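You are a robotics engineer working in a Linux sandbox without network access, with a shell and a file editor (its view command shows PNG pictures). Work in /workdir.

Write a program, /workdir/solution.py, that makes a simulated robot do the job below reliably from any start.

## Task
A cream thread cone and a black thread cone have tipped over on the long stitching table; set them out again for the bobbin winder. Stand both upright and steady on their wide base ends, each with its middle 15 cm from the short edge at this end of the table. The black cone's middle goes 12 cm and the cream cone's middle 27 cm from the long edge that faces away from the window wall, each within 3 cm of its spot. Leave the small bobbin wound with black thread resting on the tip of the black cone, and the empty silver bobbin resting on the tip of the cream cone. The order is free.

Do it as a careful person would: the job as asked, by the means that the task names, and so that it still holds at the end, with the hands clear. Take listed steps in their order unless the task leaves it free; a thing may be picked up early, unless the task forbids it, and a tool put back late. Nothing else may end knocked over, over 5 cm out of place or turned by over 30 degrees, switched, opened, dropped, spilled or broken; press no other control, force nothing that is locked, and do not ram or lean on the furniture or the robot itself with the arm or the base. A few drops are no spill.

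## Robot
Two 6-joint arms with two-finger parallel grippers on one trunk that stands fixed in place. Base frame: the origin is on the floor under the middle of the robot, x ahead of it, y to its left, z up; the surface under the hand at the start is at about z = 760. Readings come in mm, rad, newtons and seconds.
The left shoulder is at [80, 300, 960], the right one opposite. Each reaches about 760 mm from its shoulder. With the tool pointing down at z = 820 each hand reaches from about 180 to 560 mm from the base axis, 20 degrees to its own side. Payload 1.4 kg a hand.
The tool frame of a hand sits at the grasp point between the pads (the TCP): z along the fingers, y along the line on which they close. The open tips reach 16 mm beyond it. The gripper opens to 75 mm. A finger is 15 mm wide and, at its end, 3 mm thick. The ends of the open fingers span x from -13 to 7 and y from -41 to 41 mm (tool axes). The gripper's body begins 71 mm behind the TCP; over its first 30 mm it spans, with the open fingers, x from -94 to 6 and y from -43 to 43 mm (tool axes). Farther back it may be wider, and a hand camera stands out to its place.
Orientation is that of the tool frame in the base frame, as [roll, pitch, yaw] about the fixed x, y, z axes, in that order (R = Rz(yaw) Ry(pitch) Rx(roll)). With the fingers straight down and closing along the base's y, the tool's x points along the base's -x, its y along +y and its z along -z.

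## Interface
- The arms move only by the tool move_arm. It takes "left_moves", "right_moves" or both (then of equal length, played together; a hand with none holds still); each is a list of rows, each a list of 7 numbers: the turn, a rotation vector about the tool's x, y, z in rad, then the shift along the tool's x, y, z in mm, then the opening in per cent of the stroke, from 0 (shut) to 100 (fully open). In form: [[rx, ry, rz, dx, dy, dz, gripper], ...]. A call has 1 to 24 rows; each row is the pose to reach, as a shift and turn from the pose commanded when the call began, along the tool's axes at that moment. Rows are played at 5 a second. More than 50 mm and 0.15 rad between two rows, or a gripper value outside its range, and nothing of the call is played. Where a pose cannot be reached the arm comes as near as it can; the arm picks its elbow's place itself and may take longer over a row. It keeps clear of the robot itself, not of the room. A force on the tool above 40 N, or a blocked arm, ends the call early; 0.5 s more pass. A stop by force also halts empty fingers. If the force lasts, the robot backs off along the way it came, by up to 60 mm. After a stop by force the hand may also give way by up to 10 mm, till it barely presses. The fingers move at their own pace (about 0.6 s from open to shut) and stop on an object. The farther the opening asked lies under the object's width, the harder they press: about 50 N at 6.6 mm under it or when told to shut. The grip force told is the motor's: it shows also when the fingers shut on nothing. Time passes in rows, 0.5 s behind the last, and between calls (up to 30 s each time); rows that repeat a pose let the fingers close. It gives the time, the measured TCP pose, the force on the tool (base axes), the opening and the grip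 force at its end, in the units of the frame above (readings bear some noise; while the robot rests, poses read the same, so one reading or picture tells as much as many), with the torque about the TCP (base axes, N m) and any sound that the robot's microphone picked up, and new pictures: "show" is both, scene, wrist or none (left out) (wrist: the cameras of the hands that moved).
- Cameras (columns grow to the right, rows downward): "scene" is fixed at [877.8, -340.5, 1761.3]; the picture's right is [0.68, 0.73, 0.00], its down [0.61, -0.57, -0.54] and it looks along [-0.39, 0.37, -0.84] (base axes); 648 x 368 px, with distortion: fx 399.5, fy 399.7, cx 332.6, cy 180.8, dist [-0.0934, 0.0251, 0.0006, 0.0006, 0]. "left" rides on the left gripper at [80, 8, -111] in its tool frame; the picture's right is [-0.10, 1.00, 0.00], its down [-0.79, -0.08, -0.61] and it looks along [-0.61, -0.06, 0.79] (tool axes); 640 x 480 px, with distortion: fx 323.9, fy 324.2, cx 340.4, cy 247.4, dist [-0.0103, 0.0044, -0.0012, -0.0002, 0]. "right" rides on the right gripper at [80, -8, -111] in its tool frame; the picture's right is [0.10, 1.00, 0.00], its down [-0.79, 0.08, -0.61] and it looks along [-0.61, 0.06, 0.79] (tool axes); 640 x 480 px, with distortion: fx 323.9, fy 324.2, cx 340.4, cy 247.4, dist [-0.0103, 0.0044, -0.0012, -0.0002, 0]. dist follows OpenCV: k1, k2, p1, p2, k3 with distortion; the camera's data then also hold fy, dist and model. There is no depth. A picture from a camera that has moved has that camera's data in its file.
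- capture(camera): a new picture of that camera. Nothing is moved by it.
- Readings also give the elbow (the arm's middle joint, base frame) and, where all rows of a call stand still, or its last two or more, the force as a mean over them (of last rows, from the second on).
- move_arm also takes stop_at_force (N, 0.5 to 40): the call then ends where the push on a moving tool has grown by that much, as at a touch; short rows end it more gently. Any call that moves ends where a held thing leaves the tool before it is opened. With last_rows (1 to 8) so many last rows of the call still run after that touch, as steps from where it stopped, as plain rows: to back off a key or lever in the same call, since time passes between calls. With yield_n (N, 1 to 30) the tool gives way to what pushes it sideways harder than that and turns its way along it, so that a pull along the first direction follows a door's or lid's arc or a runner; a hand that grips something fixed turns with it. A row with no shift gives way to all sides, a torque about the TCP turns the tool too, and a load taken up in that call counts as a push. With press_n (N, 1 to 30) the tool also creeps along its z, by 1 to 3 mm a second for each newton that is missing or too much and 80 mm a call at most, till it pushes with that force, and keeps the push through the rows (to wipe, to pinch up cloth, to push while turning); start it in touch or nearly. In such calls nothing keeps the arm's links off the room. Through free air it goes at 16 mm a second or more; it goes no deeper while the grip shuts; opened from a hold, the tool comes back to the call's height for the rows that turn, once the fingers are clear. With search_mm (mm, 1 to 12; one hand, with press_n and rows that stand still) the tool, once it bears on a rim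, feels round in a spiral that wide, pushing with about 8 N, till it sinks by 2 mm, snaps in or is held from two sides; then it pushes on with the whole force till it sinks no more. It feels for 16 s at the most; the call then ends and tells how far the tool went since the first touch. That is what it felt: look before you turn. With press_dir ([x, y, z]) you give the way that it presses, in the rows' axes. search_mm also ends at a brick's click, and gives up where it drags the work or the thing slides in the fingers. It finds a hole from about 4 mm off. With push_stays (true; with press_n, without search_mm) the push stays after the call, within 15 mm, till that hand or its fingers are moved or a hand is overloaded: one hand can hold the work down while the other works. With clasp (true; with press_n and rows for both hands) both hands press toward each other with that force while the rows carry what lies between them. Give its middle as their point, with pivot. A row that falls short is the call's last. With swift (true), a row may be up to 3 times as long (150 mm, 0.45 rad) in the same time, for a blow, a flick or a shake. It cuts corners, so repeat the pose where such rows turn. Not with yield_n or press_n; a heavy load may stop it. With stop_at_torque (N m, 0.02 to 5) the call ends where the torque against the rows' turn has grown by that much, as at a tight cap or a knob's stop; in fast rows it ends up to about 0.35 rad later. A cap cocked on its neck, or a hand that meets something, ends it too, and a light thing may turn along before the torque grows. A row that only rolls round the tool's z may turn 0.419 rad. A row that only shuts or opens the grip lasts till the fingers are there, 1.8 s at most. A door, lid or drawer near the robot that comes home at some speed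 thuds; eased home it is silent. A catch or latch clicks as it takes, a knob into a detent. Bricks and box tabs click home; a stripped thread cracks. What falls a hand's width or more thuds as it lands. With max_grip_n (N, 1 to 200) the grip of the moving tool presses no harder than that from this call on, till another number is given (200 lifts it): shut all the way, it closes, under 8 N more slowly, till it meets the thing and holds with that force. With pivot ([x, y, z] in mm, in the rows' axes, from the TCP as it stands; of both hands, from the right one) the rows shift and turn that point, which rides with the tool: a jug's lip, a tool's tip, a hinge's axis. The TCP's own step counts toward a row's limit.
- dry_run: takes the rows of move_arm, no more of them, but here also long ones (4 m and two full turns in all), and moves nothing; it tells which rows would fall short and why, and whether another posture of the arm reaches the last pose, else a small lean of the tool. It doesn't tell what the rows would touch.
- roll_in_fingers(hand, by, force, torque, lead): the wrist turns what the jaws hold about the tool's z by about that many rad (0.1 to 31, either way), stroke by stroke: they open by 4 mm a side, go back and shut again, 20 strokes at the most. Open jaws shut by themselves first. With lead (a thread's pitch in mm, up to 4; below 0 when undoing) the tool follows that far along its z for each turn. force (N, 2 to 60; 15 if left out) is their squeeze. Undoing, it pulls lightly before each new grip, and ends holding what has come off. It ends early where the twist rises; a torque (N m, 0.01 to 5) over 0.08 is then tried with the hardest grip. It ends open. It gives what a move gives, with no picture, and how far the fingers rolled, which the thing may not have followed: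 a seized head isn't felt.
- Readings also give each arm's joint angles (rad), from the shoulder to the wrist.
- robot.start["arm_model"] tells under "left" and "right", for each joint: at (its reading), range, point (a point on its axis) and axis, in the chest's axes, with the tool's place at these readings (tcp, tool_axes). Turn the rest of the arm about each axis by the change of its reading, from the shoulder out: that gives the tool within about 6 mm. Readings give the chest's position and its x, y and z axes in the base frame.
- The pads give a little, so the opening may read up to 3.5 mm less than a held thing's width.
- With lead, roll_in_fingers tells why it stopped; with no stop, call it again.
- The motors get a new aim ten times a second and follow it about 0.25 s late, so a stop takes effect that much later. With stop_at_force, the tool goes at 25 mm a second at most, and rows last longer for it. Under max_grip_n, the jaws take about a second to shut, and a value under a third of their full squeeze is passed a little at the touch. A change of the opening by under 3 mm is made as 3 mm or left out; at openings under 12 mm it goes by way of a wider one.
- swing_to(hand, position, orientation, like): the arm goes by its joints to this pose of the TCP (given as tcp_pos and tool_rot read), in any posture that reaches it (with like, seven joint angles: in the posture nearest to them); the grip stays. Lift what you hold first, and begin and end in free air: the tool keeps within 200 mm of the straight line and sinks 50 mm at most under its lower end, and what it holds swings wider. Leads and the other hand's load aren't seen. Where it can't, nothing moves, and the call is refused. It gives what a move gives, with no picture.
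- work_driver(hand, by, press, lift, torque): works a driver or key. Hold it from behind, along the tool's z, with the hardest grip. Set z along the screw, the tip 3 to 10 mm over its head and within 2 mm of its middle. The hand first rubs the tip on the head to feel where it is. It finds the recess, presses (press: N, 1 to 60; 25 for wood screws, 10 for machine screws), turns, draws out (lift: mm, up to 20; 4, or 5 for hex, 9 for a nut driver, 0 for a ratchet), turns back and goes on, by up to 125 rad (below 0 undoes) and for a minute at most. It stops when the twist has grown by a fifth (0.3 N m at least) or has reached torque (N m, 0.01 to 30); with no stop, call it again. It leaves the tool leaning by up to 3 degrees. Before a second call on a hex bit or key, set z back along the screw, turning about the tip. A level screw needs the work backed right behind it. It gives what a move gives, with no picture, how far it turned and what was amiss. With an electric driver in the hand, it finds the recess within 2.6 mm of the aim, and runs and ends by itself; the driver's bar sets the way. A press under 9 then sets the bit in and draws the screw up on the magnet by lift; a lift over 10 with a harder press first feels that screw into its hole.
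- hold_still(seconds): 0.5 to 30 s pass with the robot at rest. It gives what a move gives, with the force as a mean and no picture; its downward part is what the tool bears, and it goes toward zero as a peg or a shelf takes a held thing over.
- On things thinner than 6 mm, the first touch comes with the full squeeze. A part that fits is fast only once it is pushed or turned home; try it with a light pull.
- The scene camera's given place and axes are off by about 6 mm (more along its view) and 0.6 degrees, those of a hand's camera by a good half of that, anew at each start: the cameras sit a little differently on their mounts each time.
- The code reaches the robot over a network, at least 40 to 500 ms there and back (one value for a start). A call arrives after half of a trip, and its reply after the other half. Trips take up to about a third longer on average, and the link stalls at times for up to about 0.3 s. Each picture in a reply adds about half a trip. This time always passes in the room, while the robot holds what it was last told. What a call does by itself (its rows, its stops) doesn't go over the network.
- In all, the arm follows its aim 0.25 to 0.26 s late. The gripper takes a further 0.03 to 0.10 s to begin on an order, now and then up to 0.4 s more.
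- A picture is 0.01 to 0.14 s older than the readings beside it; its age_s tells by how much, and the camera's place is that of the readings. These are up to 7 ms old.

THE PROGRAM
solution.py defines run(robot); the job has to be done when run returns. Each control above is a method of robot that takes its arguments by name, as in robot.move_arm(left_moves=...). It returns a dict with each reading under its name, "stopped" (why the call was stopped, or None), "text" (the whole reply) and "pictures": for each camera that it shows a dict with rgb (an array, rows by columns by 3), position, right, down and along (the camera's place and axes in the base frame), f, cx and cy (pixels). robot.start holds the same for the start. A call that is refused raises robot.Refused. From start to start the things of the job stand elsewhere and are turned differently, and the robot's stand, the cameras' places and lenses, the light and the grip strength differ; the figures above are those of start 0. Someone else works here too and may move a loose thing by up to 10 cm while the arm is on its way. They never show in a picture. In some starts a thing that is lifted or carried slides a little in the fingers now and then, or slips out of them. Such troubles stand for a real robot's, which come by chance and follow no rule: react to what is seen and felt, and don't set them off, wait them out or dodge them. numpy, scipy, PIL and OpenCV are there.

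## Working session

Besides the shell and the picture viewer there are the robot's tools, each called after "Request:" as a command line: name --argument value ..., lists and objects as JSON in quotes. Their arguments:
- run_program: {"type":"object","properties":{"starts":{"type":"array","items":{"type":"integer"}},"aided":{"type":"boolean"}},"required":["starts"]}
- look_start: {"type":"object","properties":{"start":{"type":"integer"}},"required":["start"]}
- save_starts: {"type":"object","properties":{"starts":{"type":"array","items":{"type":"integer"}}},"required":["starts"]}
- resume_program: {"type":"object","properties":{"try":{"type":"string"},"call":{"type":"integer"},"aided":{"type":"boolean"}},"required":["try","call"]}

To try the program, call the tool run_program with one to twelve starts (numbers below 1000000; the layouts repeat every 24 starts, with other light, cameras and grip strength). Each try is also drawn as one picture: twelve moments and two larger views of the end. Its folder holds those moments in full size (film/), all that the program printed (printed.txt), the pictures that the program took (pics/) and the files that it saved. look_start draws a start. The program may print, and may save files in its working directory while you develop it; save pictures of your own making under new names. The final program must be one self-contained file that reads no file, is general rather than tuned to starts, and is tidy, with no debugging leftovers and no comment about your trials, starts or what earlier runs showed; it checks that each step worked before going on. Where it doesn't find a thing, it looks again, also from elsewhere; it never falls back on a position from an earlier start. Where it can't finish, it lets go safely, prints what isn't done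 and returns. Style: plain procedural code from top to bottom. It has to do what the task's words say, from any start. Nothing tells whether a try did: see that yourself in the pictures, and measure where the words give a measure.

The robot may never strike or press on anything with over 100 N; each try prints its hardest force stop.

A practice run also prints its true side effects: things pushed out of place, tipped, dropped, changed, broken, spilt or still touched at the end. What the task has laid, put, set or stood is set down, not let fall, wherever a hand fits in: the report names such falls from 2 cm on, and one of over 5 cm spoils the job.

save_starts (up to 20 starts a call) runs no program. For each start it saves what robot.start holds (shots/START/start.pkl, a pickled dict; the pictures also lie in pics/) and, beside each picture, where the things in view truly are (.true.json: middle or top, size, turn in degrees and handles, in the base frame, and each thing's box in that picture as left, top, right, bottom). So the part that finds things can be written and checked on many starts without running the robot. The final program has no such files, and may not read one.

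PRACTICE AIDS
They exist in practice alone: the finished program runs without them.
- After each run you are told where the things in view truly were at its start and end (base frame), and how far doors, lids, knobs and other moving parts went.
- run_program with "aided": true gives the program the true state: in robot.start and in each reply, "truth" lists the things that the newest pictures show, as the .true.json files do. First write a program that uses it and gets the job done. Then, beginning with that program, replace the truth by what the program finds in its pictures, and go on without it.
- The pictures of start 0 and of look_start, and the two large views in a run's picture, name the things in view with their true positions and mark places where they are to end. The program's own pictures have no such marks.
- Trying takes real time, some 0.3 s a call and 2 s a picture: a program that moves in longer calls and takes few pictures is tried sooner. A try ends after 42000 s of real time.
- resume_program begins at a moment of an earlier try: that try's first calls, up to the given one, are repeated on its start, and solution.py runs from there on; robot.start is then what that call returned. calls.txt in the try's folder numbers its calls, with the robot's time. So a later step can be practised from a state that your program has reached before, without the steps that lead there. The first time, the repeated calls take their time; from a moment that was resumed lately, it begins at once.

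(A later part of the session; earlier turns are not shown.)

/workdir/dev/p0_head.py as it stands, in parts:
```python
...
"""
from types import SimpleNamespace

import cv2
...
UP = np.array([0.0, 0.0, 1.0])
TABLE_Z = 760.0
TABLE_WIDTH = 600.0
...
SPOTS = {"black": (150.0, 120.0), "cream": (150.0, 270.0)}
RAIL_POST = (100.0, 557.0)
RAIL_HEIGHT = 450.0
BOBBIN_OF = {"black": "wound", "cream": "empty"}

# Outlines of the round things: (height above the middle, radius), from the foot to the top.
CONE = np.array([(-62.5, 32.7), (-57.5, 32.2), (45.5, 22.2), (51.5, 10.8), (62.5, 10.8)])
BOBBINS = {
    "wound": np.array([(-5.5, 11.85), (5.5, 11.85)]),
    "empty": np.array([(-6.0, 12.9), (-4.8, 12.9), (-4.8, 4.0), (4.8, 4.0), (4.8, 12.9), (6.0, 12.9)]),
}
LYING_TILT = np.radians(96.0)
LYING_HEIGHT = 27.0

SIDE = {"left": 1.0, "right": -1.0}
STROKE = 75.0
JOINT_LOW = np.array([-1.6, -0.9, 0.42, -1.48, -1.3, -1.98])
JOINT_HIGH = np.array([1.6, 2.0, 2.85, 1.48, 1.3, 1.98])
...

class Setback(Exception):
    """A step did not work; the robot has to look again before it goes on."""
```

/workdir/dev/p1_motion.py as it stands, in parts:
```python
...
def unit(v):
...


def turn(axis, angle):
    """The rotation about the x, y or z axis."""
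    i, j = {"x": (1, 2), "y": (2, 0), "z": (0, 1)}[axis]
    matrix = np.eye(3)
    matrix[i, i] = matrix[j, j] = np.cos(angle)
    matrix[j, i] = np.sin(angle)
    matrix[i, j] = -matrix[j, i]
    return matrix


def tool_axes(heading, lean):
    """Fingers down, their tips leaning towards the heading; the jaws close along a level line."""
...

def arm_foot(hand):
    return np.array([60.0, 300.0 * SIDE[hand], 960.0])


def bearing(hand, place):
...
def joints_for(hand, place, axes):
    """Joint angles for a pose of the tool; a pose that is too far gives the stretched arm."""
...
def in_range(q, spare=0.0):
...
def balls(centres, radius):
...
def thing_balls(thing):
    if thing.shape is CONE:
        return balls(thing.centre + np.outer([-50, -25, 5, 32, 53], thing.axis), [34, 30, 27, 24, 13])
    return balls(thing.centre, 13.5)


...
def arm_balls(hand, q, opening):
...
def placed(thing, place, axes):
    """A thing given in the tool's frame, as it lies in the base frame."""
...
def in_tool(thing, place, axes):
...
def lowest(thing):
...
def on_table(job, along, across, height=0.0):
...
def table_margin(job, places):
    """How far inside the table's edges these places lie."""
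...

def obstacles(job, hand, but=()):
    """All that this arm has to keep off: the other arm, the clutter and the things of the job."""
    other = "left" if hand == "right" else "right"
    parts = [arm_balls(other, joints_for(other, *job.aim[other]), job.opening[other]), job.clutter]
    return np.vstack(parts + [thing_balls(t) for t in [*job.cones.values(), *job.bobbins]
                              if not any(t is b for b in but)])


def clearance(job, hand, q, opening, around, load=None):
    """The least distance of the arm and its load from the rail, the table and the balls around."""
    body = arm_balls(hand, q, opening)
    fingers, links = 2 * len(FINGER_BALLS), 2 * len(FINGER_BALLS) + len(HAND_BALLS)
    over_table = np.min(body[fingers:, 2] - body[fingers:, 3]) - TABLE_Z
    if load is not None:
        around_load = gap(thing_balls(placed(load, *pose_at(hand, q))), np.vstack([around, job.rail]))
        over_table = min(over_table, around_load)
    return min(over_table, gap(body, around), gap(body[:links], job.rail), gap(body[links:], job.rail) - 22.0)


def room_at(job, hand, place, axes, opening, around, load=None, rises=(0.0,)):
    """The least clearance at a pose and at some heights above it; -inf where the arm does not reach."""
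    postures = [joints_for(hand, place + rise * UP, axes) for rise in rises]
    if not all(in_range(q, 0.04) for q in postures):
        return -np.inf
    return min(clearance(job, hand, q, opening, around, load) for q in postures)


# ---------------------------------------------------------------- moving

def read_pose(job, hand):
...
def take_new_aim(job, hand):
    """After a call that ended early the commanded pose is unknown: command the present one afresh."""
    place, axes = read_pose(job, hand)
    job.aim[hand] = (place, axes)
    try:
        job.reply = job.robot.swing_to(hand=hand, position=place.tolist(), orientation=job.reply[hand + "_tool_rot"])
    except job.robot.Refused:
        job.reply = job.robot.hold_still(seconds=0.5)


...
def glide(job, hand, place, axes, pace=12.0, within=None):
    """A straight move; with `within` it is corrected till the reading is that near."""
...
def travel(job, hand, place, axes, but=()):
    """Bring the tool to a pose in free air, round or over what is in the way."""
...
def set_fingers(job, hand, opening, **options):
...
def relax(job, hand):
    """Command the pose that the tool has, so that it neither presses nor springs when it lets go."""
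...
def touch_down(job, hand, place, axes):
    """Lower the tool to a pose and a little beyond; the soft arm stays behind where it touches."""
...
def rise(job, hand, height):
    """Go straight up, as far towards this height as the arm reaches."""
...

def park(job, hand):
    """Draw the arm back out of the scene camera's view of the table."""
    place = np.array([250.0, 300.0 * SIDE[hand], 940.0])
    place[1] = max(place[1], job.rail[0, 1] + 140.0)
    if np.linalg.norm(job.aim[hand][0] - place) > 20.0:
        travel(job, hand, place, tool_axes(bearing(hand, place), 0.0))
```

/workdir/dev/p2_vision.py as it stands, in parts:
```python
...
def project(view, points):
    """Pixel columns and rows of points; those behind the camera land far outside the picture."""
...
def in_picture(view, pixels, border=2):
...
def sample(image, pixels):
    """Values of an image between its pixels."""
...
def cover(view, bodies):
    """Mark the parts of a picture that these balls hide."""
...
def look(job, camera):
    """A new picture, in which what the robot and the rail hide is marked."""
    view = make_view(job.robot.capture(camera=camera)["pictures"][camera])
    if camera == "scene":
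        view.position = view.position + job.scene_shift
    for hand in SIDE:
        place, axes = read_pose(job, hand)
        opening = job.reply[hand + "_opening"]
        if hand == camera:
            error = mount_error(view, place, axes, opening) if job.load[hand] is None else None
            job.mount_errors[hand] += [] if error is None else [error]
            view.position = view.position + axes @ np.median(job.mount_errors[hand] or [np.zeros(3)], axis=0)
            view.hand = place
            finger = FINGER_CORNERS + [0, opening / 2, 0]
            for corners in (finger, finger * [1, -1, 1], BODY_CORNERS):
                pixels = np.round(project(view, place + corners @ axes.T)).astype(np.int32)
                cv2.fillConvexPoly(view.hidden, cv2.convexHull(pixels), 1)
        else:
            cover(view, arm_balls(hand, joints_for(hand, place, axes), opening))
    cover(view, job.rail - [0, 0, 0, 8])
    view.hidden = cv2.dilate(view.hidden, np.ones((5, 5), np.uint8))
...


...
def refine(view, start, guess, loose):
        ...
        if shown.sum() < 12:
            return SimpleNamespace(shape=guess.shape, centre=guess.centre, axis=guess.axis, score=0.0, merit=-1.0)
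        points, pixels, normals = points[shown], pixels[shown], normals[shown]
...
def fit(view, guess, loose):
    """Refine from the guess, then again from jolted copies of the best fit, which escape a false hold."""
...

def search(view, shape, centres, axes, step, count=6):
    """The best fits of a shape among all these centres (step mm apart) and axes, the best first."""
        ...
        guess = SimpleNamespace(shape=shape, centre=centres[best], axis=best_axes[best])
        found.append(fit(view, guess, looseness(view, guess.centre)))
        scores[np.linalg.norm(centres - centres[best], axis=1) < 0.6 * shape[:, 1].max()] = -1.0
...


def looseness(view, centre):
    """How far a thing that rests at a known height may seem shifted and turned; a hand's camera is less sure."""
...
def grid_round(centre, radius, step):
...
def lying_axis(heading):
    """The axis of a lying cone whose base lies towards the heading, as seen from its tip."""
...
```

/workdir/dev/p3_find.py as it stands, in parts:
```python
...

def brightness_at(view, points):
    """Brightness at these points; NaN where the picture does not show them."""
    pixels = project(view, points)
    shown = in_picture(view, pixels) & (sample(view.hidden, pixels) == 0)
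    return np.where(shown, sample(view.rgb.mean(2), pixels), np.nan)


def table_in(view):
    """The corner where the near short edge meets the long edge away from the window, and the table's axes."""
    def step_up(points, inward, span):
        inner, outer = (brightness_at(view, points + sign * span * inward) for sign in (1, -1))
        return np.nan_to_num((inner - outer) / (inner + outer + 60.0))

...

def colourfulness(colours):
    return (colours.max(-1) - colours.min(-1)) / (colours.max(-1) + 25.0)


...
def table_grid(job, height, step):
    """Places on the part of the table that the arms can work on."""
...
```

View /workdir/pics/m.png

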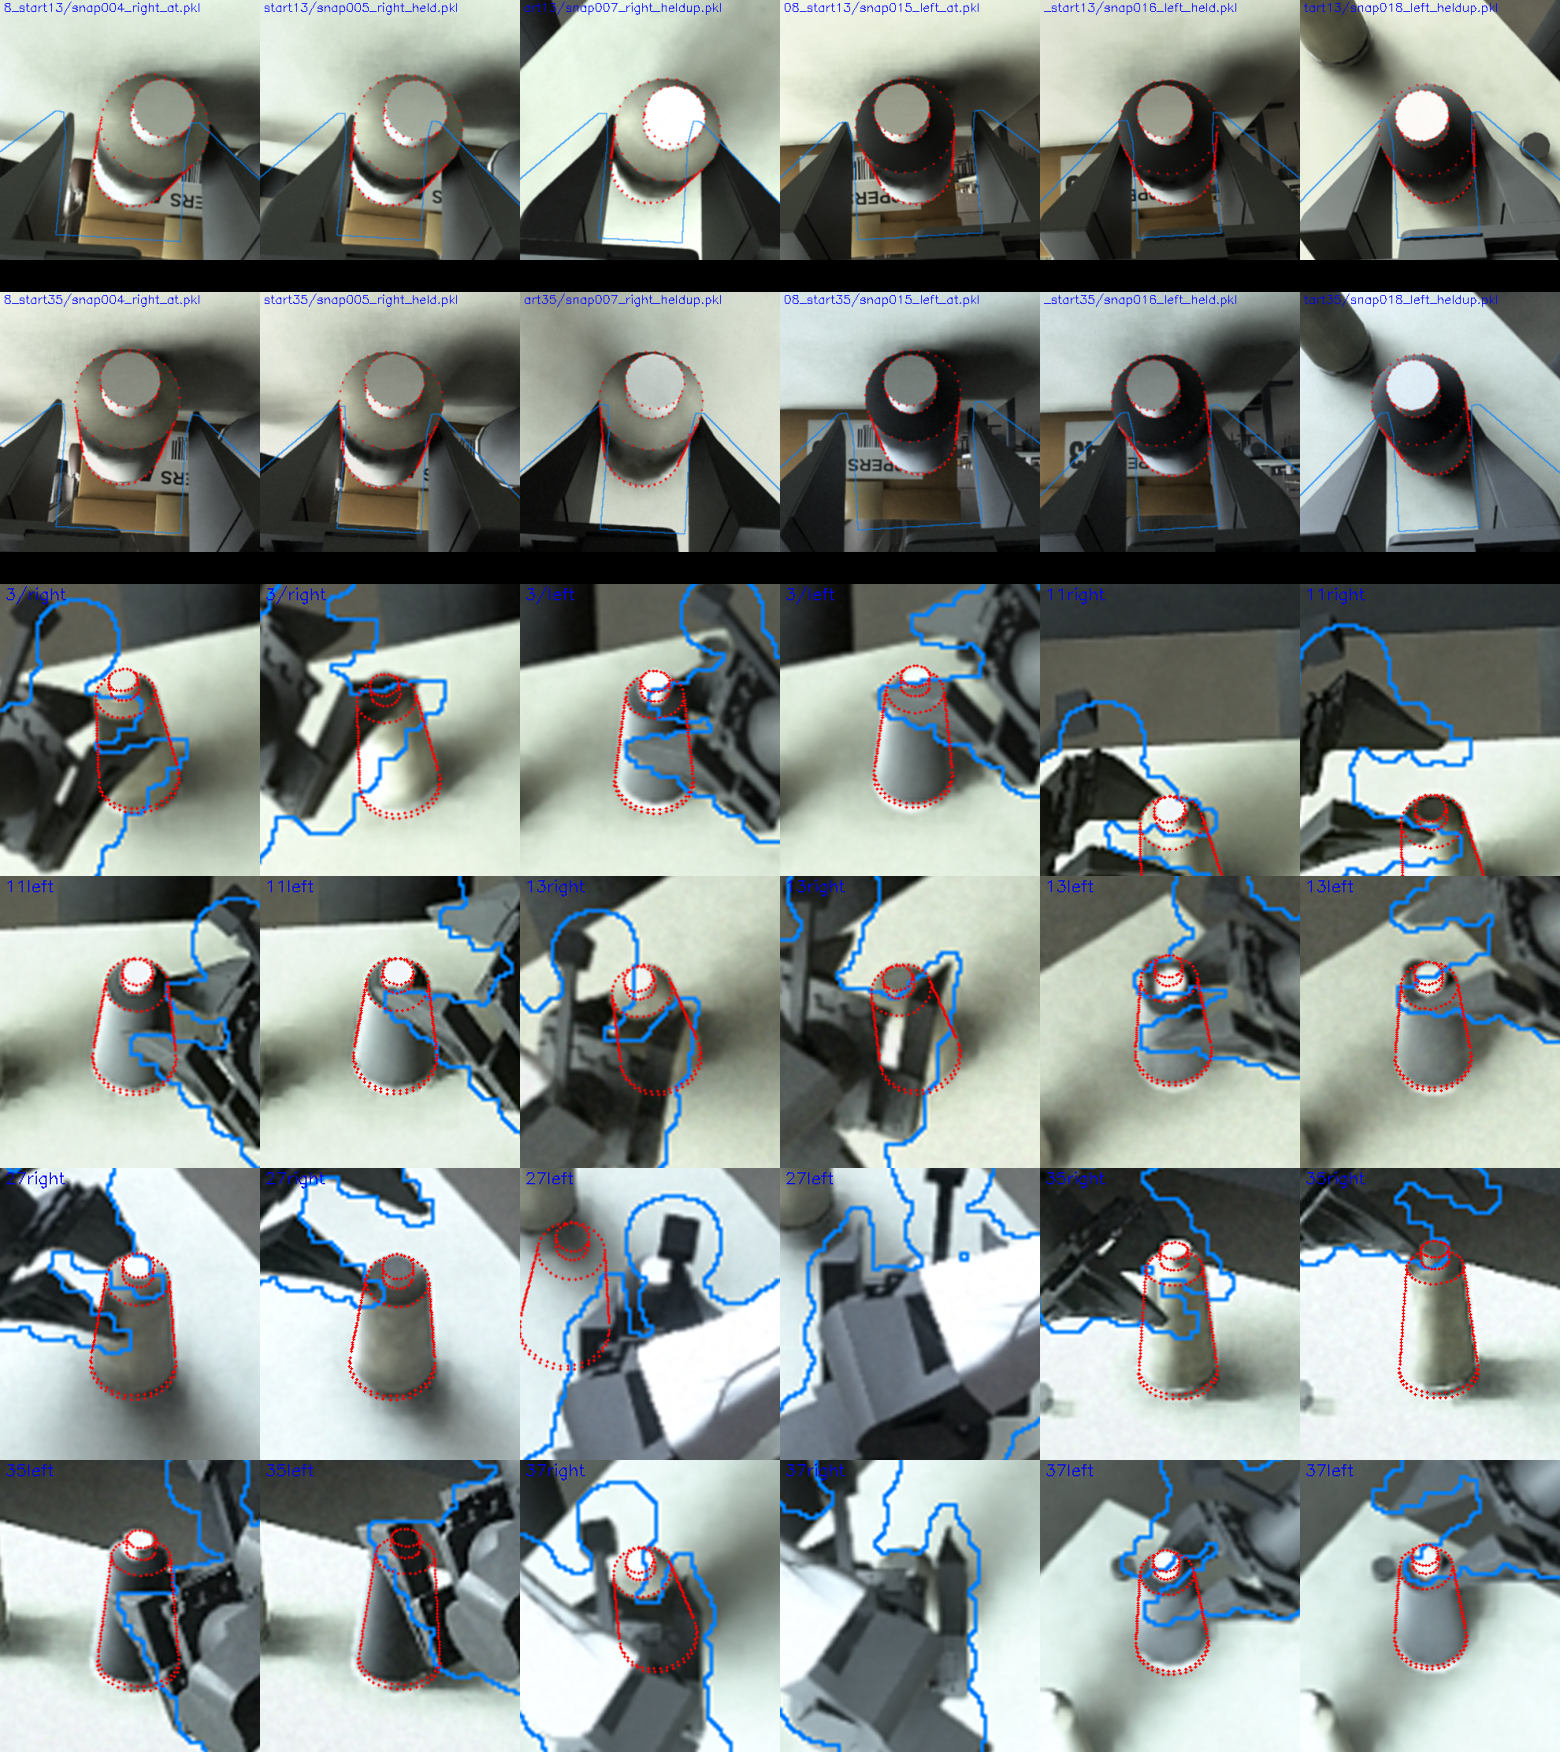

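```bash
cd /workdir/dev; python3 - <<'E'
s=open('p3_find.py').read()
head=s[:s.index("def colourfulness")]
head=head.replace('''def brightness_at(view, points):
    """Brightness at these points; NaN where the picture does not show them."""
    pixels = project(view, points)
    shown = in_picture(view, pixels) & (sample(view.hidden, pixels) == 0)
    return np.where(shown, sample(view.rgb.mean(2), pixels), np.nan)
''','''def colours_at(view, points):
    """The colours at these points; NaN where the picture does not show them."""
    pixels = project(view, points)
    shown = in_picture(view, pixels) & (sample(view.hidden, pixels) == 0)
    return np.where(shown[..., None], sample(view.rgb, pixels), np.nan)


def is_coloured(view, colours):
    """Whether these are strong colours, once the camera's colour cast is taken out."""
    pixels = view.rgb[::4, ::4].reshape(-1, 3)
    white = np.median(pixels[pixels.min(1) >= np.percentile(pixels.min(1), 85)], axis=0)
    colours = colours * white.mean() / white
    return colours.max(-1) - colours.min(-1) > 0.3 * (colours.max(-1) + 25.0)
''').replace("(brightness_at(view, points + sign * span * inward) for sign in (1, -1))","(colours_at(view, points + sign * span * inward).mean(-1) for sign in (1, -1))")
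tail='''def table_grid(job, step):
    """Places on the part of the table that the arms can work on, and a little beyond its edges."""
    along, across = np.meshgrid(np.arange(-25.0, 580.0, step), np.arange(-25.0, TABLE_WIDTH, step))
    return on_table(job, along.ravel(), across.ravel())


def clutter_in(job, view):
    """Balls for the coloured things on the table: they stand wherever a whole column looks coloured."""
    places = table_grid(job, 25.0)
    places = places[table_margin(job, places) > 0]
    taken = places[is_coloured(view, colours_at(view, places[:, None] + np.outer([6, 40, 75], UP))).all(1)]
    return np.vstack([balls(taken + height * UP, 20.0) for height in (20.0, 50.0, 80.0, 105.0)])


def band_colour(view, thing, lower, upper):
    """The colour of a round thing between two rims (height, radius), where it faces the camera; else NaN."""
    towards = unit(np.cross(thing.axis, np.cross(view.position - thing.centre, thing.axis)))
    angles = np.linspace(-np.pi, np.pi, 24, endpoint=False)[:, None]
    outward = np.cos(angles) * towards + np.sin(angles) * np.cross(thing.axis, towards)
    normals = unit((upper[0] - lower[0]) * outward + (lower[1] - upper[1]) * thing.axis)
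    points = np.array([thing.centre + height * thing.axis + radius * outward
                       for height, radius in np.linspace(lower, upper, 5)[1:-1]])
    colours = colours_at(view, points)[np.sum(unit(view.position - points) * normals, -1) > 0.25]
    colours = colours[~np.isnan(colours[:, 0])]
    return np.median(colours, axis=0) if len(colours) > 4 else np.full(3, np.nan)


def cone_name(view, cone):
    """'black' or 'cream', by how the thread compares with the white tip in the same light; else None."""
    rims = np.vstack([CONE, (CONE[-1, 0], 0.0)])
    side, shoulder, neck, top = (band_colour(view, cone, *rims[k:k + 2]) for k in (1, 2, 3, 4))
    shades = np.array([side.mean() / (neck.mean() + 1.0), shoulder.mean() / (top.mean() + 1.0)])
    if np.isnan(shades).all() or is_coloured(view, side if np.isfinite(side[0]) else shoulder):
        return None
    return "black" if np.nanmin(shades) < 0.68 else "cream"


def waist_shade(view, bobbin):
    """How bright a bobbin is between its flanges, compared with its top."""
    waist = band_colour(view, bobbin, (-5.5, 10.0), (1.0, 10.0))
    top = band_colour(view, bobbin, (5.5, 10.0), (5.5, 0.0))
    return waist.mean() / (top.mean() + 1.0)


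def cones_in(view, places, count):
    """The likeliest cones, lying or standing, on these places of the table; the best first."""
    lying = [lying_axis(heading) for heading in np.radians(np.arange(0, 360, 6))]
    found = (search(view, CONE, places + LYING_HEIGHT * UP, lying, 5.0, count)
             + search(view, CONE, places + CONE[-1, 0] * UP, [UP], 5.0, count - 1))
    return distinct(found, 50.0)


def bobbins_in(view, places, count):
    return distinct(search(view, BOBBINS["wound"], places + 5.5 * UP, [UP], 2.5, count), 20.0)


def distinct(found, apart):
    """The best of these fits, without those that are the same thing again."""
    kept = []
    for thing in sorted(found, key=lambda thing: -thing.merit):
        if all(level_distance(thing.centre, other.centre) > apart for other in kept):
            kept.append(thing)
    return kept


def hide(view, cone):
    """Keep a cone, and what may rest on its tip, from being taken for something else."""
    heights = np.array([-52.0, -38.0, -22.0, -5.0, 12.0, 30.0, 52.0, 64.0])
    cover(view, balls(cone.centre + np.outer(heights, cone.axis), [32, 31, 30, 28, 26, 25, 15, 16]))


def take_in(job, view):
    """Note the cones, bobbins and clutter that a hand's picture shows; gives the names of the things seen."""
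    def in_sight(places):
        return places[np.linalg.norm(places - view.position, axis=1) < 2.2 * (view.position[2] - TABLE_Z) + 100.0]

    job.clutter["hand"] = clutter_in(job, view)
    seen = {}
    for cone in cones_in(view, in_sight(table_grid(job, 5.0)), 4):
        if cone.score > CONE_MATCH:
            placed_here = [name for name in job.done & SPOTS.keys()
                           if level_distance(cone.centre, job.things[name].centre) < 60.0]
            seen.setdefault(placed_here[0] if placed_here else cone_name(view, cone), cone)
            hide(view, cone)
    for bobbin in bobbins_in(view, in_sight(table_grid(job, 2.5)), 5):
        looks = ("wound", "empty") if waist_shade(view, bobbin) < 0.55 else ("empty", "wound")
        names = [name for name in looks if name not in seen and name not in job.done]
        if bobbin.score > BOBBIN_MATCH and names:
            guess = Thing(shape=BOBBINS[names[0]], centre=bobbin.centre, axis=UP)
            seen[names[0]] = sight(view, guess, 15.0) or guess
    seen = {name: thing for name, thing in seen.items() if name not in (None, job.held, *job.done)}
    job.things.update(seen)
    return seen.keys()


def sight(view, thing, radius):
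    """Where a picture shows a thing that should be within this radius of its noted place; else None."""
    step = 4.0 if thing.shape is CONE else 2.0
    axes = [thing.axis] if stands(thing) else [turn("z", angle) @ thing.axis for angle in (-0.09, 0.0, 0.09)]
    found = [fit(view, thing, looseness(view, thing.centre))]
    found += search(view, thing.shape, grid_round(thing.centre, radius, step), axes, step, 2)
    best = max(found, key=lambda other: other.score)
    return best if best.score > (CONE_MATCH if thing.shape is CONE else BOBBIN_MATCH) else None


def bobbin_on_tip(view, cone, name):
    """The bobbin that rests on this cone's tip; else None."""
    seat = seat_on(cone)
    found = search(view, BOBBINS[name], grid_round(seat, 8.0, 2.0), [cone.axis], 2.0, 2,
                   np.array([10.0, 10.0, 1.5, 0.02, 0.02, 0.2]))
    if found and found[0].score > BOBBIN_MATCH and np.linalg.norm(found[0].centre - seat) < 8.0:
        return found[0]
    return None


# ---------------------------------------------------------------- looking round

def find_table(job):
    """Find the table in the scene camera's picture; if the arms are in the way, they move and it looks again."""
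    for shift in ((0.0, 0.0, 0.0), (0.0, 0.0, 120.0), (40.0, 110.0, 60.0)):
        for hand in SIDE:
            park(job, hand, np.array(shift))
        view = look(job, "scene")
        table = table_in(view)
        if table is not None:
            job.corner, job.table_axes = table
            job.rail = balls(np.vstack([on_table(job, *RAIL_POST, np.arange(0.0, RAIL_HEIGHT, 20.0)),
                                        on_table(job, np.arange(RAIL_POST[0], 800.0, 20.0), RAIL_POST[1],
                                                 RAIL_HEIGHT)]), 25.0)
            job.clutter["scene"] = clutter_in(job, view)
            return True
    return False


def look_at(job, target, side, hands=tuple(SIDE), height=165.0):
    """A picture of a place from a hand high over the table, which looks as nearly as it can towards this side."""
    options = []
    for hand in hands:
        around = obstacles(job, hand)
        for heading, lean in product(np.radians(np.arange(-90, 91, 15)), np.radians((0, 15, 30, 45))):
            axes = tool_axes(heading, lean)
            place = target + axes[:, 2] * (TABLE_Z + height - target[2]) / axes[2, 2]
            room = room_at(job, hand, [place], axes, STROKE, around)
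            if room > 15.0:
                cost = abs(heading - side) + abs(lean - 0.3) + effort(job, hand, place, axes) - min(room, 40.0) / 40
                options.append((cost, hand, place, axes))
    if not options:
        return None
    _, hand, place, axes = min(options, key=lambda option: option[0])
    make_way(job, hand)
    job.opening[hand] = STROKE
    travel(job, hand, place, axes)
    return look(job, hand)


def survey(job):
    """Each hand looks at the spots: that tunes its camera and shows what lies there."""
    for hand, name in (("left", "black"), ("right", "cream")):
        for side in (-0.4, 0.0, -0.8):
            view = look_at(job, spot(job, name) * [1, 1, 0] + TABLE_Z * UP, side * SIDE[hand], [hand], 220.0)
            if view is not None:
                take_in(job, view)
            if job.mount_errors[hand]:
                break


def scene_hints(job, name):
    """Places where the scene camera may be showing this thing."""
    park_both(job)
    view = look(job, "scene")
    for other in job.things.values():
        if other.shape is CONE:
            hide(view, sight(view, other, 50.0) or other)
    places = table_grid(job, 5.0 if name in SPOTS else 2.5)
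    found = (cones_in if name in SPOTS else bobbins_in)(view, places[table_margin(job, places) > 5.0], 5)
    return [thing.centre for thing in found[:3] if thing.score > 0.35]


def hunt(job, name):
    """Look for a thing where it was last, where the scene camera hints at it, then all over from several sides."""
    def targets():
        if name in job.last_seen:
            yield job.last_seen[name]
        yield from scene_hints(job, name)
        for along, across in product((390.0, 230.0, 70.0), (100.0, 290.0, 470.0)):
            yield on_table(job, along, across)

    for side in LOOKING_SIDES:
        for target in targets():
            view = look_at(job, target, side)
            if view is not None and name in take_in(job, view):
                return True
    return False


def views_of(job, name, hand=None):
    """Pictures of a standing cone, one by one: from where this hand is, then from several sides."""
    if hand is not None:
        yield look(job, hand)
    for side in LOOKING_SIDES:
        view = look_at(job, job.things[name].centre + 20.0 * UP, side, height=190.0)
        if view is not None:
            yield view


def align_with_scene(job, cone):
    """Shift the table so that it lies to this standing cone as the scene camera shows it, if it does."""
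    view = look(job, "scene")
    centre = cone.centre * [1, 1, 0] + (TABLE_Z + CONE[-1, 0]) * UP
    found = search(view, CONE, grid_round(centre, 70.0, 3.0), [UP], 3.0, 3)
    if not found or found[0].score < SCENE_MATCH:
        return False
    shift = (centre - found[0].centre) * [1, 1, 0]
    job.scene_shift = job.scene_shift + shift
    job.corner = job.corner + shift
    job.rail = job.rail + np.r_[shift, 0.0]
    job.clutter["scene"] = job.clutter["scene"] + np.r_[shift, 0.0]
    return True
'''
open('p3_find.py','w').write(head+tail)

s=open('p2_vision.py').read()
s=s.replace("def search(view, shape, centres, axes, step, count=6):","def search(view, shape, centres, axes, step, count, loose=None):")
s=s.replace("found.append(fit(view, guess, looseness(view, guess.centre)))","found.append(fit(view, guess, looseness(view, guess.centre) if loose is None else loose))")
s=s.replace("SimpleNamespace(shape=","Thing(shape=")
open('p2_vision.py','w').write(s)

s=open('p0_head.py').read()
s=s.replace("from types import SimpleNamespace\n","from itertools import product\nfrom types import SimpleNamespace\n")
s=s.replace('BOBBIN_OF = {"black": "wound", "cream": "empty"}\n','CONE_OF = {"wound": "black", "empty": "cream"}\nTITLES = {"black": "black cone", "cream": "cream cone", "wound": "wound bobbin", "empty": "empty bobbin"}\n')
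s=s.replace('''SIDE = {''','''# The least share of an outline that has to lie on a picture's edges.
CONE_MATCH = 0.42
BOBBIN_MATCH = 0.42
SCENE_MATCH = 0.33
LOOKING_SIDES = (0.1, -0.6, 0.7)
MOST_ATTEMPTS = 8

SIDE = {''')
s=s.replace('''

class Setback''','''
# A round thing has a shape, a centre and an axis; one that was fitted to a picture also has a score and a merit.
Thing = SimpleNamespace


class Setback''')
open('p0_head.py','w').write(s)

s=open('p1_motion.py').read()
s=s.replace("SimpleNamespace(shape=","Thing(shape=")
s=s.replace("    return balls(thing.centre, 13.5)\n","    return balls(thing.centre - 6.0 * thing.axis, 14.0)\n")
s=s.replace('''def turn(axis''','''def level_distance(a, b):
    return np.linalg.norm((a - b)[..., :2], axis=-1)


def turn(axis''')
s=s.replace('''def arm_foot(hand)''','''def heading_of(axes):
    return np.arctan2(-axes[0, 1], axes[1, 1])


def arm_foot(hand)''')
a=s.index("def obstacles(");b=s.index("def clearance(")
s=s[:a]+'''def spot(job, name):
    """Where the middle of this cone is to stand."""
    return on_table(job, *SPOTS[name], CONE[-1, 0])


def stands(thing):
    return thing.axis[2] > 0.9


def seat_on(cone):
    """Where the middle of a bobbin is when it rests on this cone's tip."""
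    return cone.centre + (CONE[-1, 0] + 5.8) * cone.axis


def obstacles(job, hand, but=()):
    """All that this arm has to keep off: the other arm at its rest, the clutter and the things of the job."""
    other = OTHER_HAND[hand]
    parts = [arm_balls(other, joints_for(other, *rest_pose(job, other)), STROKE), *job.clutter.values()]
    return np.vstack(parts + [thing_balls(thing) for name, thing in job.things.items() if name not in but])


'''+s[b:]
a=s.index("def room_at(");b=s.index("# ---------------------------------------------------------------- moving")
s=s[:a]+'''def room_at(job, hand, places, axes, opening, around, load=None):
    """The least clearance with the tool at these places; -inf where the arm does not reach."""
    postures = [joints_for(hand, place, axes) for place in places]
    if not all(in_range(q, 0.04) for q in postures):
        return -np.inf
    return min(clearance(job, hand, q, opening, around, load) for q in postures)


def effort(job, hand, place, axes):
    """A cost for going to a pose from the present one."""
    return 0.3 * np.abs(joints_for(hand, place, axes) - joints_for(hand, *job.aim[hand])).max()


'''+s[b:]
a=s.index("def park(")
s=s[:a]+'''def rest_pose(job, hand):
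    """Drawn back out of the scene camera's view of the table."""
    return job.rest[hand], tool_axes(bearing(hand, job.rest[hand]), 0.0)


def park(job, hand, shift=np.zeros(3)):
    place, axes = rest_pose(job, hand)
    if np.linalg.norm(job.aim[hand][0] - place - shift) > 20.0:
        travel(job, hand, place + shift, axes)


def park_both(job):
    for hand in SIDE:
        park(job, hand)


def make_way(job, hand):
    """One arm works at a time."""
    park(job, OTHER_HAND[hand])
'''
s=s.replace('''        job.reply = job.robot.swing_to(hand=hand, position=place.tolist(), orientation=job.reply[hand + "_tool_rot"])
''','''        job.reply = job.robot.swing_to(hand=hand, position=place.tolist(), orientation=job.reply[hand + "_tool_rot"],
                                       like=job.reply[hand + "_joint angles"])
''')
open('p1_motion.py','w').write(s)
s=open('p0_head.py').read()
s=s.replace('STROKE = 75.0\n','OTHER_HAND = {"left": "right", "right": "left"}\nSTROKE = 75.0\n')
open('p0_head.py','w').write(s)
E
cat > p4_job.py <<'E'


# ---------------------------------------------------------------- choosing how to take and put down

def grasps(thing):
    """The ways to take a thing: cost, place of the TCP, axes of the tool and opening of the fingers."""
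    all_round = np.radians(np.arange(-180, 180, 12))
    if thing.shape is not CONE:
        for heading, lean, opening in product(all_round, np.radians((15, 23, 30, 38, 45)), (48.0, 38.0)):
            axes = tool_axes(heading, lean)
            cost = 1.2 * lean + 0.4 * abs(heading - 0.1) - opening / 30
            yield cost, thing.centre - axes @ BOBBIN_IN_TOOL, axes, opening
    elif stands(thing):
        for heading, lean in product(all_round, np.radians((15, 30))):
            yield lean + 0.4 * abs(heading), thing.centre + 20.0 * thing.axis, tool_axes(heading, lean), STROKE
    else:
        to_base = np.arctan2(-thing.axis[1], -thing.axis[0])
        for flip, lean, skew, roll, opening in product((0.0, np.pi), np.radians(np.arange(-45, 46, 15)),
                                                       (0.0, -0.14, 0.14), (0.0, -0.3, 0.3), (STROKE, 66.0)):
            axes = Rotation.from_rotvec(roll * thing.axis).as_matrix() @ tool_axes(to_base + flip + skew, lean)
            cost = 0.5 * abs(lean - 0.8) + 2.0 * abs(skew) + 1.5 * abs(roll) - opening / 30
            yield cost, thing.centre + 14.0 * thing.axis + (3.0 + 12.0 * abs(roll)) * UP, axes, opening


def back_off(thing, axes):
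    """From the grasp to where the hand hovers over a thing and sees it."""
    if thing.shape is not CONE:
        return 32.0 * UP - 14.0 * axes[:, 2]
    return 60.0 * UP - 20.0 * axes[:, 2] if stands(thing) else 40.0 * UP - 40.0 * axes[:, 2]


def least_room(job, name):
    """The clearance that is asked for; a thing that proves hard to get at is given less."""
    return max(5.0 - 4.0 * job.attempts[name], -8.0)


def free_places(job, name, height):
    """Places out of the way, with a cost; those near the arm that reaches the whole table cost least."""
    along, across = np.meshgrid(np.arange(70.0, 340.0, 45.0), np.arange(70.0, 480.0, 45.0))
    places = on_table(job, along.ravel(), across.ravel(), height)
    keep_off = [spot(job, other) for other in SPOTS] + [on_table(job, *RAIL_POST)]
    keep_off += [thing.centre for other, thing in job.things.items() if other != name]
    apart = np.min([level_distance(places, place) for place in keep_off], axis=0)
    foot = min(map(arm_foot, SIDE), key=lambda foot: level_distance(foot, on_table(job, 0.0, TABLE_WIDTH / 2)))
    costs = np.abs(level_distance(places, foot) - 400.0) / 150 - np.minimum(apart, 170.0) / 40
    return [(costs[k], places[k]) for k in np.argsort(costs) if apart[k] > 125.0]


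def plan_release(job, hand, name, load, axes, errand):
    """The best pose of the tool that puts its load down for this errand; else None.

    The errands are "spot" for a cone, "tip" for a bobbin, and "aside" for either, just as it is turned.
    """
    axis, but = axes @ load.axis, [name]
    if errand == "aside":
        goals = free_places(job, name, -lowest(Thing(shape=load.shape, centre=np.zeros(3), axis=axis)))
    elif errand == "spot":
        goals = [(0.0, spot(job, name))]
    elif CONE_OF[name] in job.done and axes[2, 2] < -np.cos(np.radians(35.0)):
        goals, but = [(0.0, seat_on(job.things[CONE_OF[name]]))], [name, CONE_OF[name]]
    else:
        return None
    if errand != "aside":
        axes = Rotation.from_rotvec(unit(np.cross(axis, UP)) * np.arccos(min(axis[2], 1.0))).as_matrix() @ axes
    around = obstacles(job, hand, but)
    opening = STROKE if load.shape is CONE else 48.0
    options = []
    for cost, centre in goals:
        for spin in np.radians(np.arange(0, 360, 8)):
            turned = turn("z", spin) @ axes
            place, pointing = centre - turned @ load.centre, turned @ load.axis
            room = room_at(job, hand, [place, place + 35.0 * UP, place + 60.0 * UP], turned, opening, around, load)
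            if room > least_room(job, name):
                if pointing[2] < 0.5:
                    askew = 3.0 * abs(np.arctan2(-pointing[1], -pointing[0]) - bearing(hand, centre))
                else:
                    askew = 0.4 * abs(heading_of(turned))
                options.append((cost + askew - min(room, 30.0) / 20, place, turned))
        if len(options) > 30:
            break
    return min(options, key=lambda option: option[0])[1:] if options else None


def plan_grasp(job, name, errands):
    """The best grasp of a thing for the first of these errands that can be done."""
    thing, options = job.things[name], []
    for hand in SIDE:
        around = obstacles(job, hand, [name])
        for cost, place, axes, opening in grasps(thing):
            way = [place + share * back_off(thing, axes) for share in (0.0, 0.4, 1.0)]
            room = room_at(job, hand, way, axes, opening, around)
            if room > least_room(job, name):
                cost += effort(job, hand, place, axes) - min(room, 10.0) / 15 - min(room, 25.0) / 40
                options.append(SimpleNamespace(cost=cost, hand=hand, place=place, axes=axes, opening=opening))
    for errand in errands:
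        tried = set()
        for grasp in sorted(options, key=lambda grasp: grasp.cost):
            load = in_tool(thing, grasp.place, grasp.axes)
            sort = (grasp.hand, round(np.arctan2(load.axis[0], load.axis[2]) / 0.12))
            if sort not in tried and plan_release(job, grasp.hand, name, load, grasp.axes, errand) is not None:
                return grasp
            tried.add(sort)
    raise Setback(f"there is no room to take the {TITLES[name]}")


# ---------------------------------------------------------------- taking and putting down

def forget(job, name):
    job.done.discard(name)
    if name in job.things:
        job.last_seen[name] = job.things.pop(name).centre


def sight_again(job, hand, name, radius=25.0):
    """Bring the note of a thing up to date from this hand's camera."""
    view = look(job, hand)
    if job.load[hand] is not None:
        cover(view, balls(placed(job.load[hand], *read_pose(job, hand)).centre, 13.5))
    thing = sight(view, job.things[name], radius)
    if thing is None:
        forget(job, name)
        raise Setback(f"the {TITLES[name]} is not where it was")
    job.things[name] = thing
    return thing


def hover_over(job, name, errands):
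    """Bring a hand over a thing, planning anew until what the hand sees agrees with its plan."""
    grasp = plan_grasp(job, name, errands)
    for _ in range(5):
        hand, before = grasp.hand, job.things[name]
        make_way(job, hand)
        job.opening[hand] = grasp.opening
        travel(job, hand, grasp.place + back_off(before, grasp.axes), grasp.axes)
        if name not in take_in(job, look(job, hand)):
            sight_again(job, hand, name, 50.0)
        thing, planned = job.things[name], grasp
        grasp = plan_grasp(job, name, errands)
        if (grasp.hand == hand and level_distance(thing.centre, before.centre) < 22.0
                and Rotation.from_matrix(planned.axes.T @ grasp.axes).magnitude() < 0.25):
            return grasp
    raise Setback(f"the {TITLES[name]} is somewhere else at each look")


def pick_up(job, name, errands):
    """Take a thing and lift it a little; gives the hand that holds it."""
    grasp = hover_over(job, name, errands)
    hand, axes, thing = grasp.hand, grasp.axes, job.things[name]
    offset, is_cone = grasp.place - thing.centre, thing.shape is CONE
    set_fingers(job, hand, grasp.opening)
    for _ in range(4):
        glide(job, hand, thing.centre + offset + 0.45 * back_off(thing, axes), axes, within=4.0)
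        thing = sight_again(job, hand, name)
        if is_cone:
            glide(job, hand, thing.centre + offset, axes, within=4.0)
        else:
            touch_down(job, hand, thing.centre + offset, axes)
        thing = sight_again(job, hand, name)
        if level_distance(thing.centre + offset, read_pose(job, hand)[0]) < (8.0 if is_cone else 4.5):
            break
    else:
        raise Setback(f"the fingers do not get round the {TITLES[name]}")
    relax(job, hand)
    set_fingers(job, hand, 0.0, max_grip_n=40.0 if is_cone else 20.0)
    width = job.reply[hand + "_opening"]
    forget(job, name)
    if not (40.0 < width < 62.0 if is_cone else 20.0 < width < 28.0):
        raise Setback(f"the fingers missed the {TITLES[name]}")
    felt = "empty" if width > BETWEEN_BOBBINS else "wound"
    if not is_cone and felt not in job.done:
        name = felt
        forget(job, name)
    load = in_tool(thing, *read_pose(job, hand))
    job.held = name
    job.load[hand] = Thing(shape=BOBBINS.get(name, CONE), centre=load.centre * [1, 0, 1], axis=load.axis)
    rise(job, hand, 45.0 if is_cone else 28.0)
    check_load(job, hand)
    return hand


def check_load(job, hand):
    """Make sure that the load is still held, and see how it sits in the fingers now."""
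    if job.reply[hand + "_opening"] < 10.0:
        raise Setback(f"the {TITLES[job.held]} has slipped out")
    view, pose = look(job, hand), read_pose(job, hand)
    seen = fit(view, placed(job.load[hand], *pose), np.array([6.0, 6.0, 6.0, 0.1, 0.1, 0.1]))
    if seen.score > 0.35:
        job.load[hand] = in_tool(seen, *pose)


def carry(job, hand, errand):
    """Bring the load over its place for this errand; gives the pose that puts it down, or None if there is none."""
    pose = plan_release(job, hand, job.held, job.load[hand], job.aim[hand][1], errand)
    if pose is not None:
        travel(job, hand, pose[0] + (45.0 if job.held in SPOTS else 35.0) * UP, pose[1])
        check_load(job, hand)
    return pose


def let_go(job, hand):
    """Open the fingers round what has been set down, and lift them off it."""
    relax(job, hand)
    thing = placed(job.load[hand], *read_pose(job, hand))
    job.opening[hand] = STROKE if thing.shape is CONE else 48.0
    job.things[job.held], job.held, job.load[hand] = thing, None, None
    set_fingers(job, hand, job.opening[hand])
    rise(job, hand, 80.0 if thing.shape is CONE else 40.0)


def lower_to_table(job, hand):
    place, axes = read_pose(job, hand)
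    place = place - (lowest(placed(job.load[hand], place, axes)) - TABLE_Z) * UP
    touch_down(job, hand, place, axes)


def put_aside(job, hand):
    if carry(job, hand, "aside") is None:
        raise Setback(f"there is no free place for the {TITLES[job.held]}")
    lower_to_table(job, hand)
    let_go(job, hand)


def recover(job):
    """After a setback: set down what is still held, free the fingers and draw both arms back."""
    def set_down_here(job, hand):
        lower_to_table(job, hand)
        let_go(job, hand)

    def draw_back(job, hand):
        if job.opening[hand] == 0.0 and job.reply[hand + "_opening"] > 10.0:
            set_fingers(job, hand, min(job.reply[hand + "_opening"] + 20.0, STROKE))
        job.load[hand] = None
        if read_pose(job, hand)[0][2] < TABLE_Z + 150.0:
            rise(job, hand, 60.0)

    for hand, step in product(SIDE, (put_aside, set_down_here, draw_back, park)):
        if job.load[hand] is not None and job.reply[hand + "_opening"] < 10.0:
            job.last_seen[job.held] = read_pose(job, hand)[0] * [1, 1, 0] + TABLE_Z * UP
            job.load[hand] = None
        if step in (draw_back, park) or job.load[hand] is not None:
            try:
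                step(job, hand)
            except Setback as trouble:
                print(f"While drawing back: {trouble}.")
    job.held = None


# ---------------------------------------------------------------- the job

def off_spot(job, name, cone):
    return level_distance(cone.centre, spot(job, name))


def check_cone(job, name, hand=None):
    """A cone is done when a hand's camera shows it standing and the scene camera shows it on its spot."""
    job.done.discard(name)
    for view in views_of(job, name, hand):
        cone = sight(view, job.things[name], 60.0)
        if cone is not None and stands(cone):
            break
    else:
        forget(job, name)
        raise Setback(f"the {TITLES[name]} does not stand where it was put")
    job.things[name] = cone
    park_both(job)
    seen = align_with_scene(job, cone)
    if off_spot(job, name, cone) > (17.0 if seen else 28.0):
        raise Setback(f"the {TITLES[name]} stands {off_spot(job, name, cone):.0f} mm off its spot")
    job.done.add(name)


def check_bobbin(job, name, hand=None):
    """A bobbin is done when a hand's camera shows it well on its cone's tip."""
    for view in views_of(job, CONE_OF[name], hand):
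        cone = sight(view, job.things[CONE_OF[name]], 60.0)
        if cone is not None and bobbin_on_tip(view, cone, name) is not None:
            job.done.add(name)
            return
    forget(job, name)
    raise Setback(f"the {TITLES[name]} does not rest on the tip")


def set_cone(job, name):
    """Stand a cone on its spot, once the bobbins that it would crowd are out of the way."""
    for other in CONE_OF:
        if (other in job.things and other not in job.done and job.attempts[name] < 3
                and off_spot(job, name, job.things[other]) < 115.0):
            put_aside(job, pick_up(job, other, ["aside"]))
    hand = pick_up(job, name, ["spot", "aside"] if job.attempts[name] else ["spot"])
    for _ in range(3):
        pose = carry(job, hand, "spot")
        if pose is None:
            return put_aside(job, hand)
        touch_down(job, hand, spot(job, name) - pose[1] @ job.load[hand].centre, pose[1])
        cone = placed(job.load[hand], *read_pose(job, hand))
        align_with_scene(job, cone)
        if off_spot(job, name, cone) < 11.0 or _ == 2:
            break
        rise(job, hand, 40.0)
    let_go(job, hand)
    check_cone(job, name, hand)


def set_bobbin(job, name):
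    """Rest a bobbin on its cone's tip; one that has to be taken awkwardly is first put where it is handier."""
    def place_on_tip(radius=20.0):
        cone = sight_again(job, hand, CONE_OF[name], radius)
        return seat_on(cone) - read_pose(job, hand)[1] @ job.load[hand].centre

    hand = pick_up(job, name, ["tip", "aside"])
    name = job.held
    pose = carry(job, hand, "tip")
    if pose is None:
        return put_aside(job, hand)
    place, axes = place_on_tip(60.0), pose[1]
    for _ in range(4):
        glide(job, hand, place + 12.0 * UP, axes, within=2.0)
        check_load(job, hand)
        touch_down(job, hand, place_on_tip(), axes)
        place = place_on_tip()
        if level_distance(place, read_pose(job, hand)[0]) < 4.0:
            let_go(job, hand)
            return check_bobbin(job, name, hand)
        rise(job, hand, 14.0)
    raise Setback(f"the {TITLES[name]} does not come onto the middle of the tip")


def review(job):
    """See that all that was done still holds."""
    for name in CONE_OF:
        if name in job.done and CONE_OF[name] in job.done:
            check_bobbin(job, name)
    for name in SPOTS:
        if name in job.done:
            check_cone(job, name)


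def next_thing(job):
    """The cones come first, and a bobbin only when its cone stands; None when nothing more can be done."""
    waiting = [name for name in TITLES if name not in job.done and job.attempts[name] < MOST_ATTEMPTS
               and (name in SPOTS or CONE_OF[name] in job.done)]
    return min(waiting, key=lambda name: (name not in SPOTS, job.attempts[name], name not in job.things), default=None)


def attend_to(job, name):
    if name not in job.things and not hunt(job, name):
        job.attempts[name] = MOST_ATTEMPTS
        raise Setback(f"the {TITLES[name]} is nowhere to be seen")
    try:
        (set_cone if name in SPOTS else set_bobbin)(job, name)
    finally:
        job.attempts[name] += 1


def try_to(job, step, *arguments):
    try:
        step(job, *arguments)
    except (Setback, job.robot.Refused) as trouble:
        print(f"Setback: {trouble}.")
        recover(job)
        return False
    return True


def run(robot):
    job = SimpleNamespace(
        robot=robot, reply=robot.start, aim={}, rest={}, opening=dict.fromkeys(SIDE, STROKE), load=dict.fromkeys(SIDE),
        held=None, mount_errors={hand: [] for hand in SIDE}, scene_shift=np.zeros(3), corner=None, table_axes=None,
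        rail=np.zeros((0, 4)), clutter={}, things={}, last_seen={}, done=set(), attempts=dict.fromkeys(TITLES, 0))
    for hand in SIDE:
        job.aim[hand] = read_pose(job, hand)
        job.rest[hand] = np.array([250.0, job.aim[hand][0][1], 940.0])
    try_to(job, find_table)
    if job.corner is None:
        print("Not done: the table is not to be seen, so nothing was moved.")
        return
    try_to(job, survey)
    for _ in range(4):
        while (name := next_thing(job)) is not None:
            try_to(job, attend_to, name)
        if try_to(job, review):
            break
    try_to(job, park_both)
    for name, title in TITLES.items():
        if name not in job.done:
            print(f"Not done: the {title} is not in its place.")
E
python3 - <<'E'
s=open('/workdir/dev/p0_head.py').read()
s=s.replace("LYING_HEIGHT = 27.0\n","LYING_HEIGHT = 27.0\nBOBBIN_IN_TOOL = np.array([1.0, 0.0, 11.0])\nBETWEEN_BOBBINS = 23.9  # held, the wound bobbin reads narrower than this and the empty one wider\n")
open('/workdir/dev/p0_head.py','w').write(s)
E
cat > dbg.py <<'E'


import pickle, time, copy
np.set_printoptions(precision=1, suppress=True, linewidth=220)
_D = SimpleNamespace(n=0, job=None, t0=time.time(), truth=None)
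_print = print


def log(*a):
    with open("log.txt", "a") as f:
        _print(f"[{_D.job.reply['time_s']:.0f}|{time.time() - _D.t0:.0f}]" if _D.job else "", *a, file=f)


def print(*a):
    log("PRINT", *a)
    _print(*a)


def _s(t):
    if t is None:
        return "None"
    return f"({getattr(t, 'score', 0):.2f} {t.centre} ax {(100 * t.axis).round().astype(int)})"


def _wrap(name, before=None, after=None):
    f = globals()[name]

    def g(*a, **k):
        if hasattr(a[0], "robot"):
            _D.job = a[0]
        if before:
            log(name, before(*a, **k))
        r = f(*a, **k)
        if after:
            log(name, "->", after(r, *a, **k))
        return r
    globals()[name] = g


_follow = follow


def follow(job, hand, poses, pace=30.0, **o):
    _D.job = job
    try:
        _follow(job, hand, poses, pace, **o)
    finally:
        r = job.reply
        ex = {a: b for a, b in r.items() if not a.startswith(("left_", "right_", "chest", "left joints", "right joints")) and a not in ("pictures", "truth", "text", "taken", "time_s", "stopped")}
        p, R = read_pose(job, hand)
        log("      mv", hand, len(poses), "at", p, "defl", p - job.aim[hand][0], "F", r[hand + "_force"], "op", r[hand + "_opening"], r[hand + "_grasp_force"], ("EXTRA", ex) if ex else "")


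_look = look


def look(job, camera):
    _D.job = job
    robot, got = job.robot, {}
    job.robot = SimpleNamespace(capture=lambda camera: got.setdefault("r", robot.capture(camera=camera)))
    try:
        view = _look(job, camera)
    finally:
        job.robot = robot
    import inspect
    tag = [f.function for f in inspect.stack(0)[1:5] if f.function not in ("g", "look_at", "views_of")][0]
    state = {k: v for k, v in vars(job).items() if k != "robot"}
    state["reply"] = {k: v for k, v in job.reply.items() if k not in ("pictures", "arm_model", "truth")}
    v = {k: x for k, x in vars(view).items() if k not in ("edges", "rgb", "hidden")}
    pickle.dump(dict(job=state, view=v, rgb=cv2.imencode(".png", view.rgb)[1], hidden=cv2.imencode(".png", view.hidden)[1], truth=got["r"].get("truth")), open(f"v{_D.n:03d}_{camera}_{tag}.pkl", "wb"))
    log(f"  LOOK {_D.n} {camera} {tag}", "TRUE " + "; ".join(f"{t['name'][:6]} {t['centre']} {t['tilt']}" for t in got["r"]["truth"]) if got["r"].get("truth") else "")
    _D.n += 1
    return view


_wrap("table_in", after=lambda r, v: r and (r[0], np.degrees(r[1][0, 1])))
_wrap("cones_in", after=lambda r, v, *a: " ".join(_s(t) + str(cone_name(v, t)) for t in r if t.score > .25))
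_wrap("bobbins_in", after=lambda r, v, *a: " ".join(_s(t) + f"w{waist_shade(v, t):.2f}" for t in r if t.score > .25))
_wrap("take_in", after=lambda r, job, v: (list(r), "clutter", len(job.clutter["hand"]) // 4, "mounts", {h: len(m) for h, m in job.mount_errors.items()}))
_wrap("sight", after=lambda r, v, t, rad: _s(r) + (f" moved {r.centre - t.centre}" if r else ""))
_wrap("bobbin_on_tip", after=lambda r, v, c, n: _s(r) + (f" off {r.centre - seat_on(c)}" if r else ""))
_wrap("plan_grasp", after=lambda g, job, n, e: f"{n} {e} {g.hand} cost {g.cost:.2f} {g.place} head {np.degrees(heading_of(g.axes)):.0f} lean {np.degrees(np.arccos(-g.axes[2, 2])):.0f} op {g.opening} room {room_at(job, g.hand, [g.place], g.axes, g.opening, obstacles(job, g.hand, [n])):.0f}")
_wrap("carry", after=lambda r, job, h, e: r and f"{e} {r[0]} head {np.degrees(heading_of(r[1])):.0f} lean {np.degrees(np.arccos(-r[1][2, 2])):.0f}")
_wrap("check_load", after=lambda r, job, h: _s(job.load[h]))
_wrap("align_with_scene", after=lambda r, job, c: (r, "shift", job.scene_shift, "corner", job.corner, {n: (c.centre - spot(job, n))[:2] for n in SPOTS if off_spot(job, n, c) < 80}))
for _n in ("attend_to", "hunt", "pick_up", "put_aside", "let_go", "recover", "review", "touch_down", "check_cone", "check_bobbin"):
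    _wrap(_n, before=lambda job, *a: "=== " + " ".join(str(x) for x in a if not isinstance(x, np.ndarray)))
_run = run


def run(robot):
    try:
        _run(robot)
    finally:
        log("END", _D.job.done, _D.job.attempts)
E
cat > build.sh <<'E'
#!/bin/bash
cd /workdir/dev
if [ "$1" = final ]; then cat p0_head.py p1_motion.py p2_vision.py p3_find.py p4_job.py > ../solution.py
else cat p0_head.py p1_motion.py p2_vision.py p3_find.py p4_job.py dbg.py > ../solution.py; fi
python3 -m py_compile ../solution.py && wc -l ../solution.py; rm -rf ../__pycache__
E
chmod +x build.sh; ./build.sh; df -h /workdir | tail -1; du -sh /workdir/runs
```

```text
1443 ../solution.py
/dev/vda        252G  1.9G   80G   3% /
343M	/workdir/runs
```

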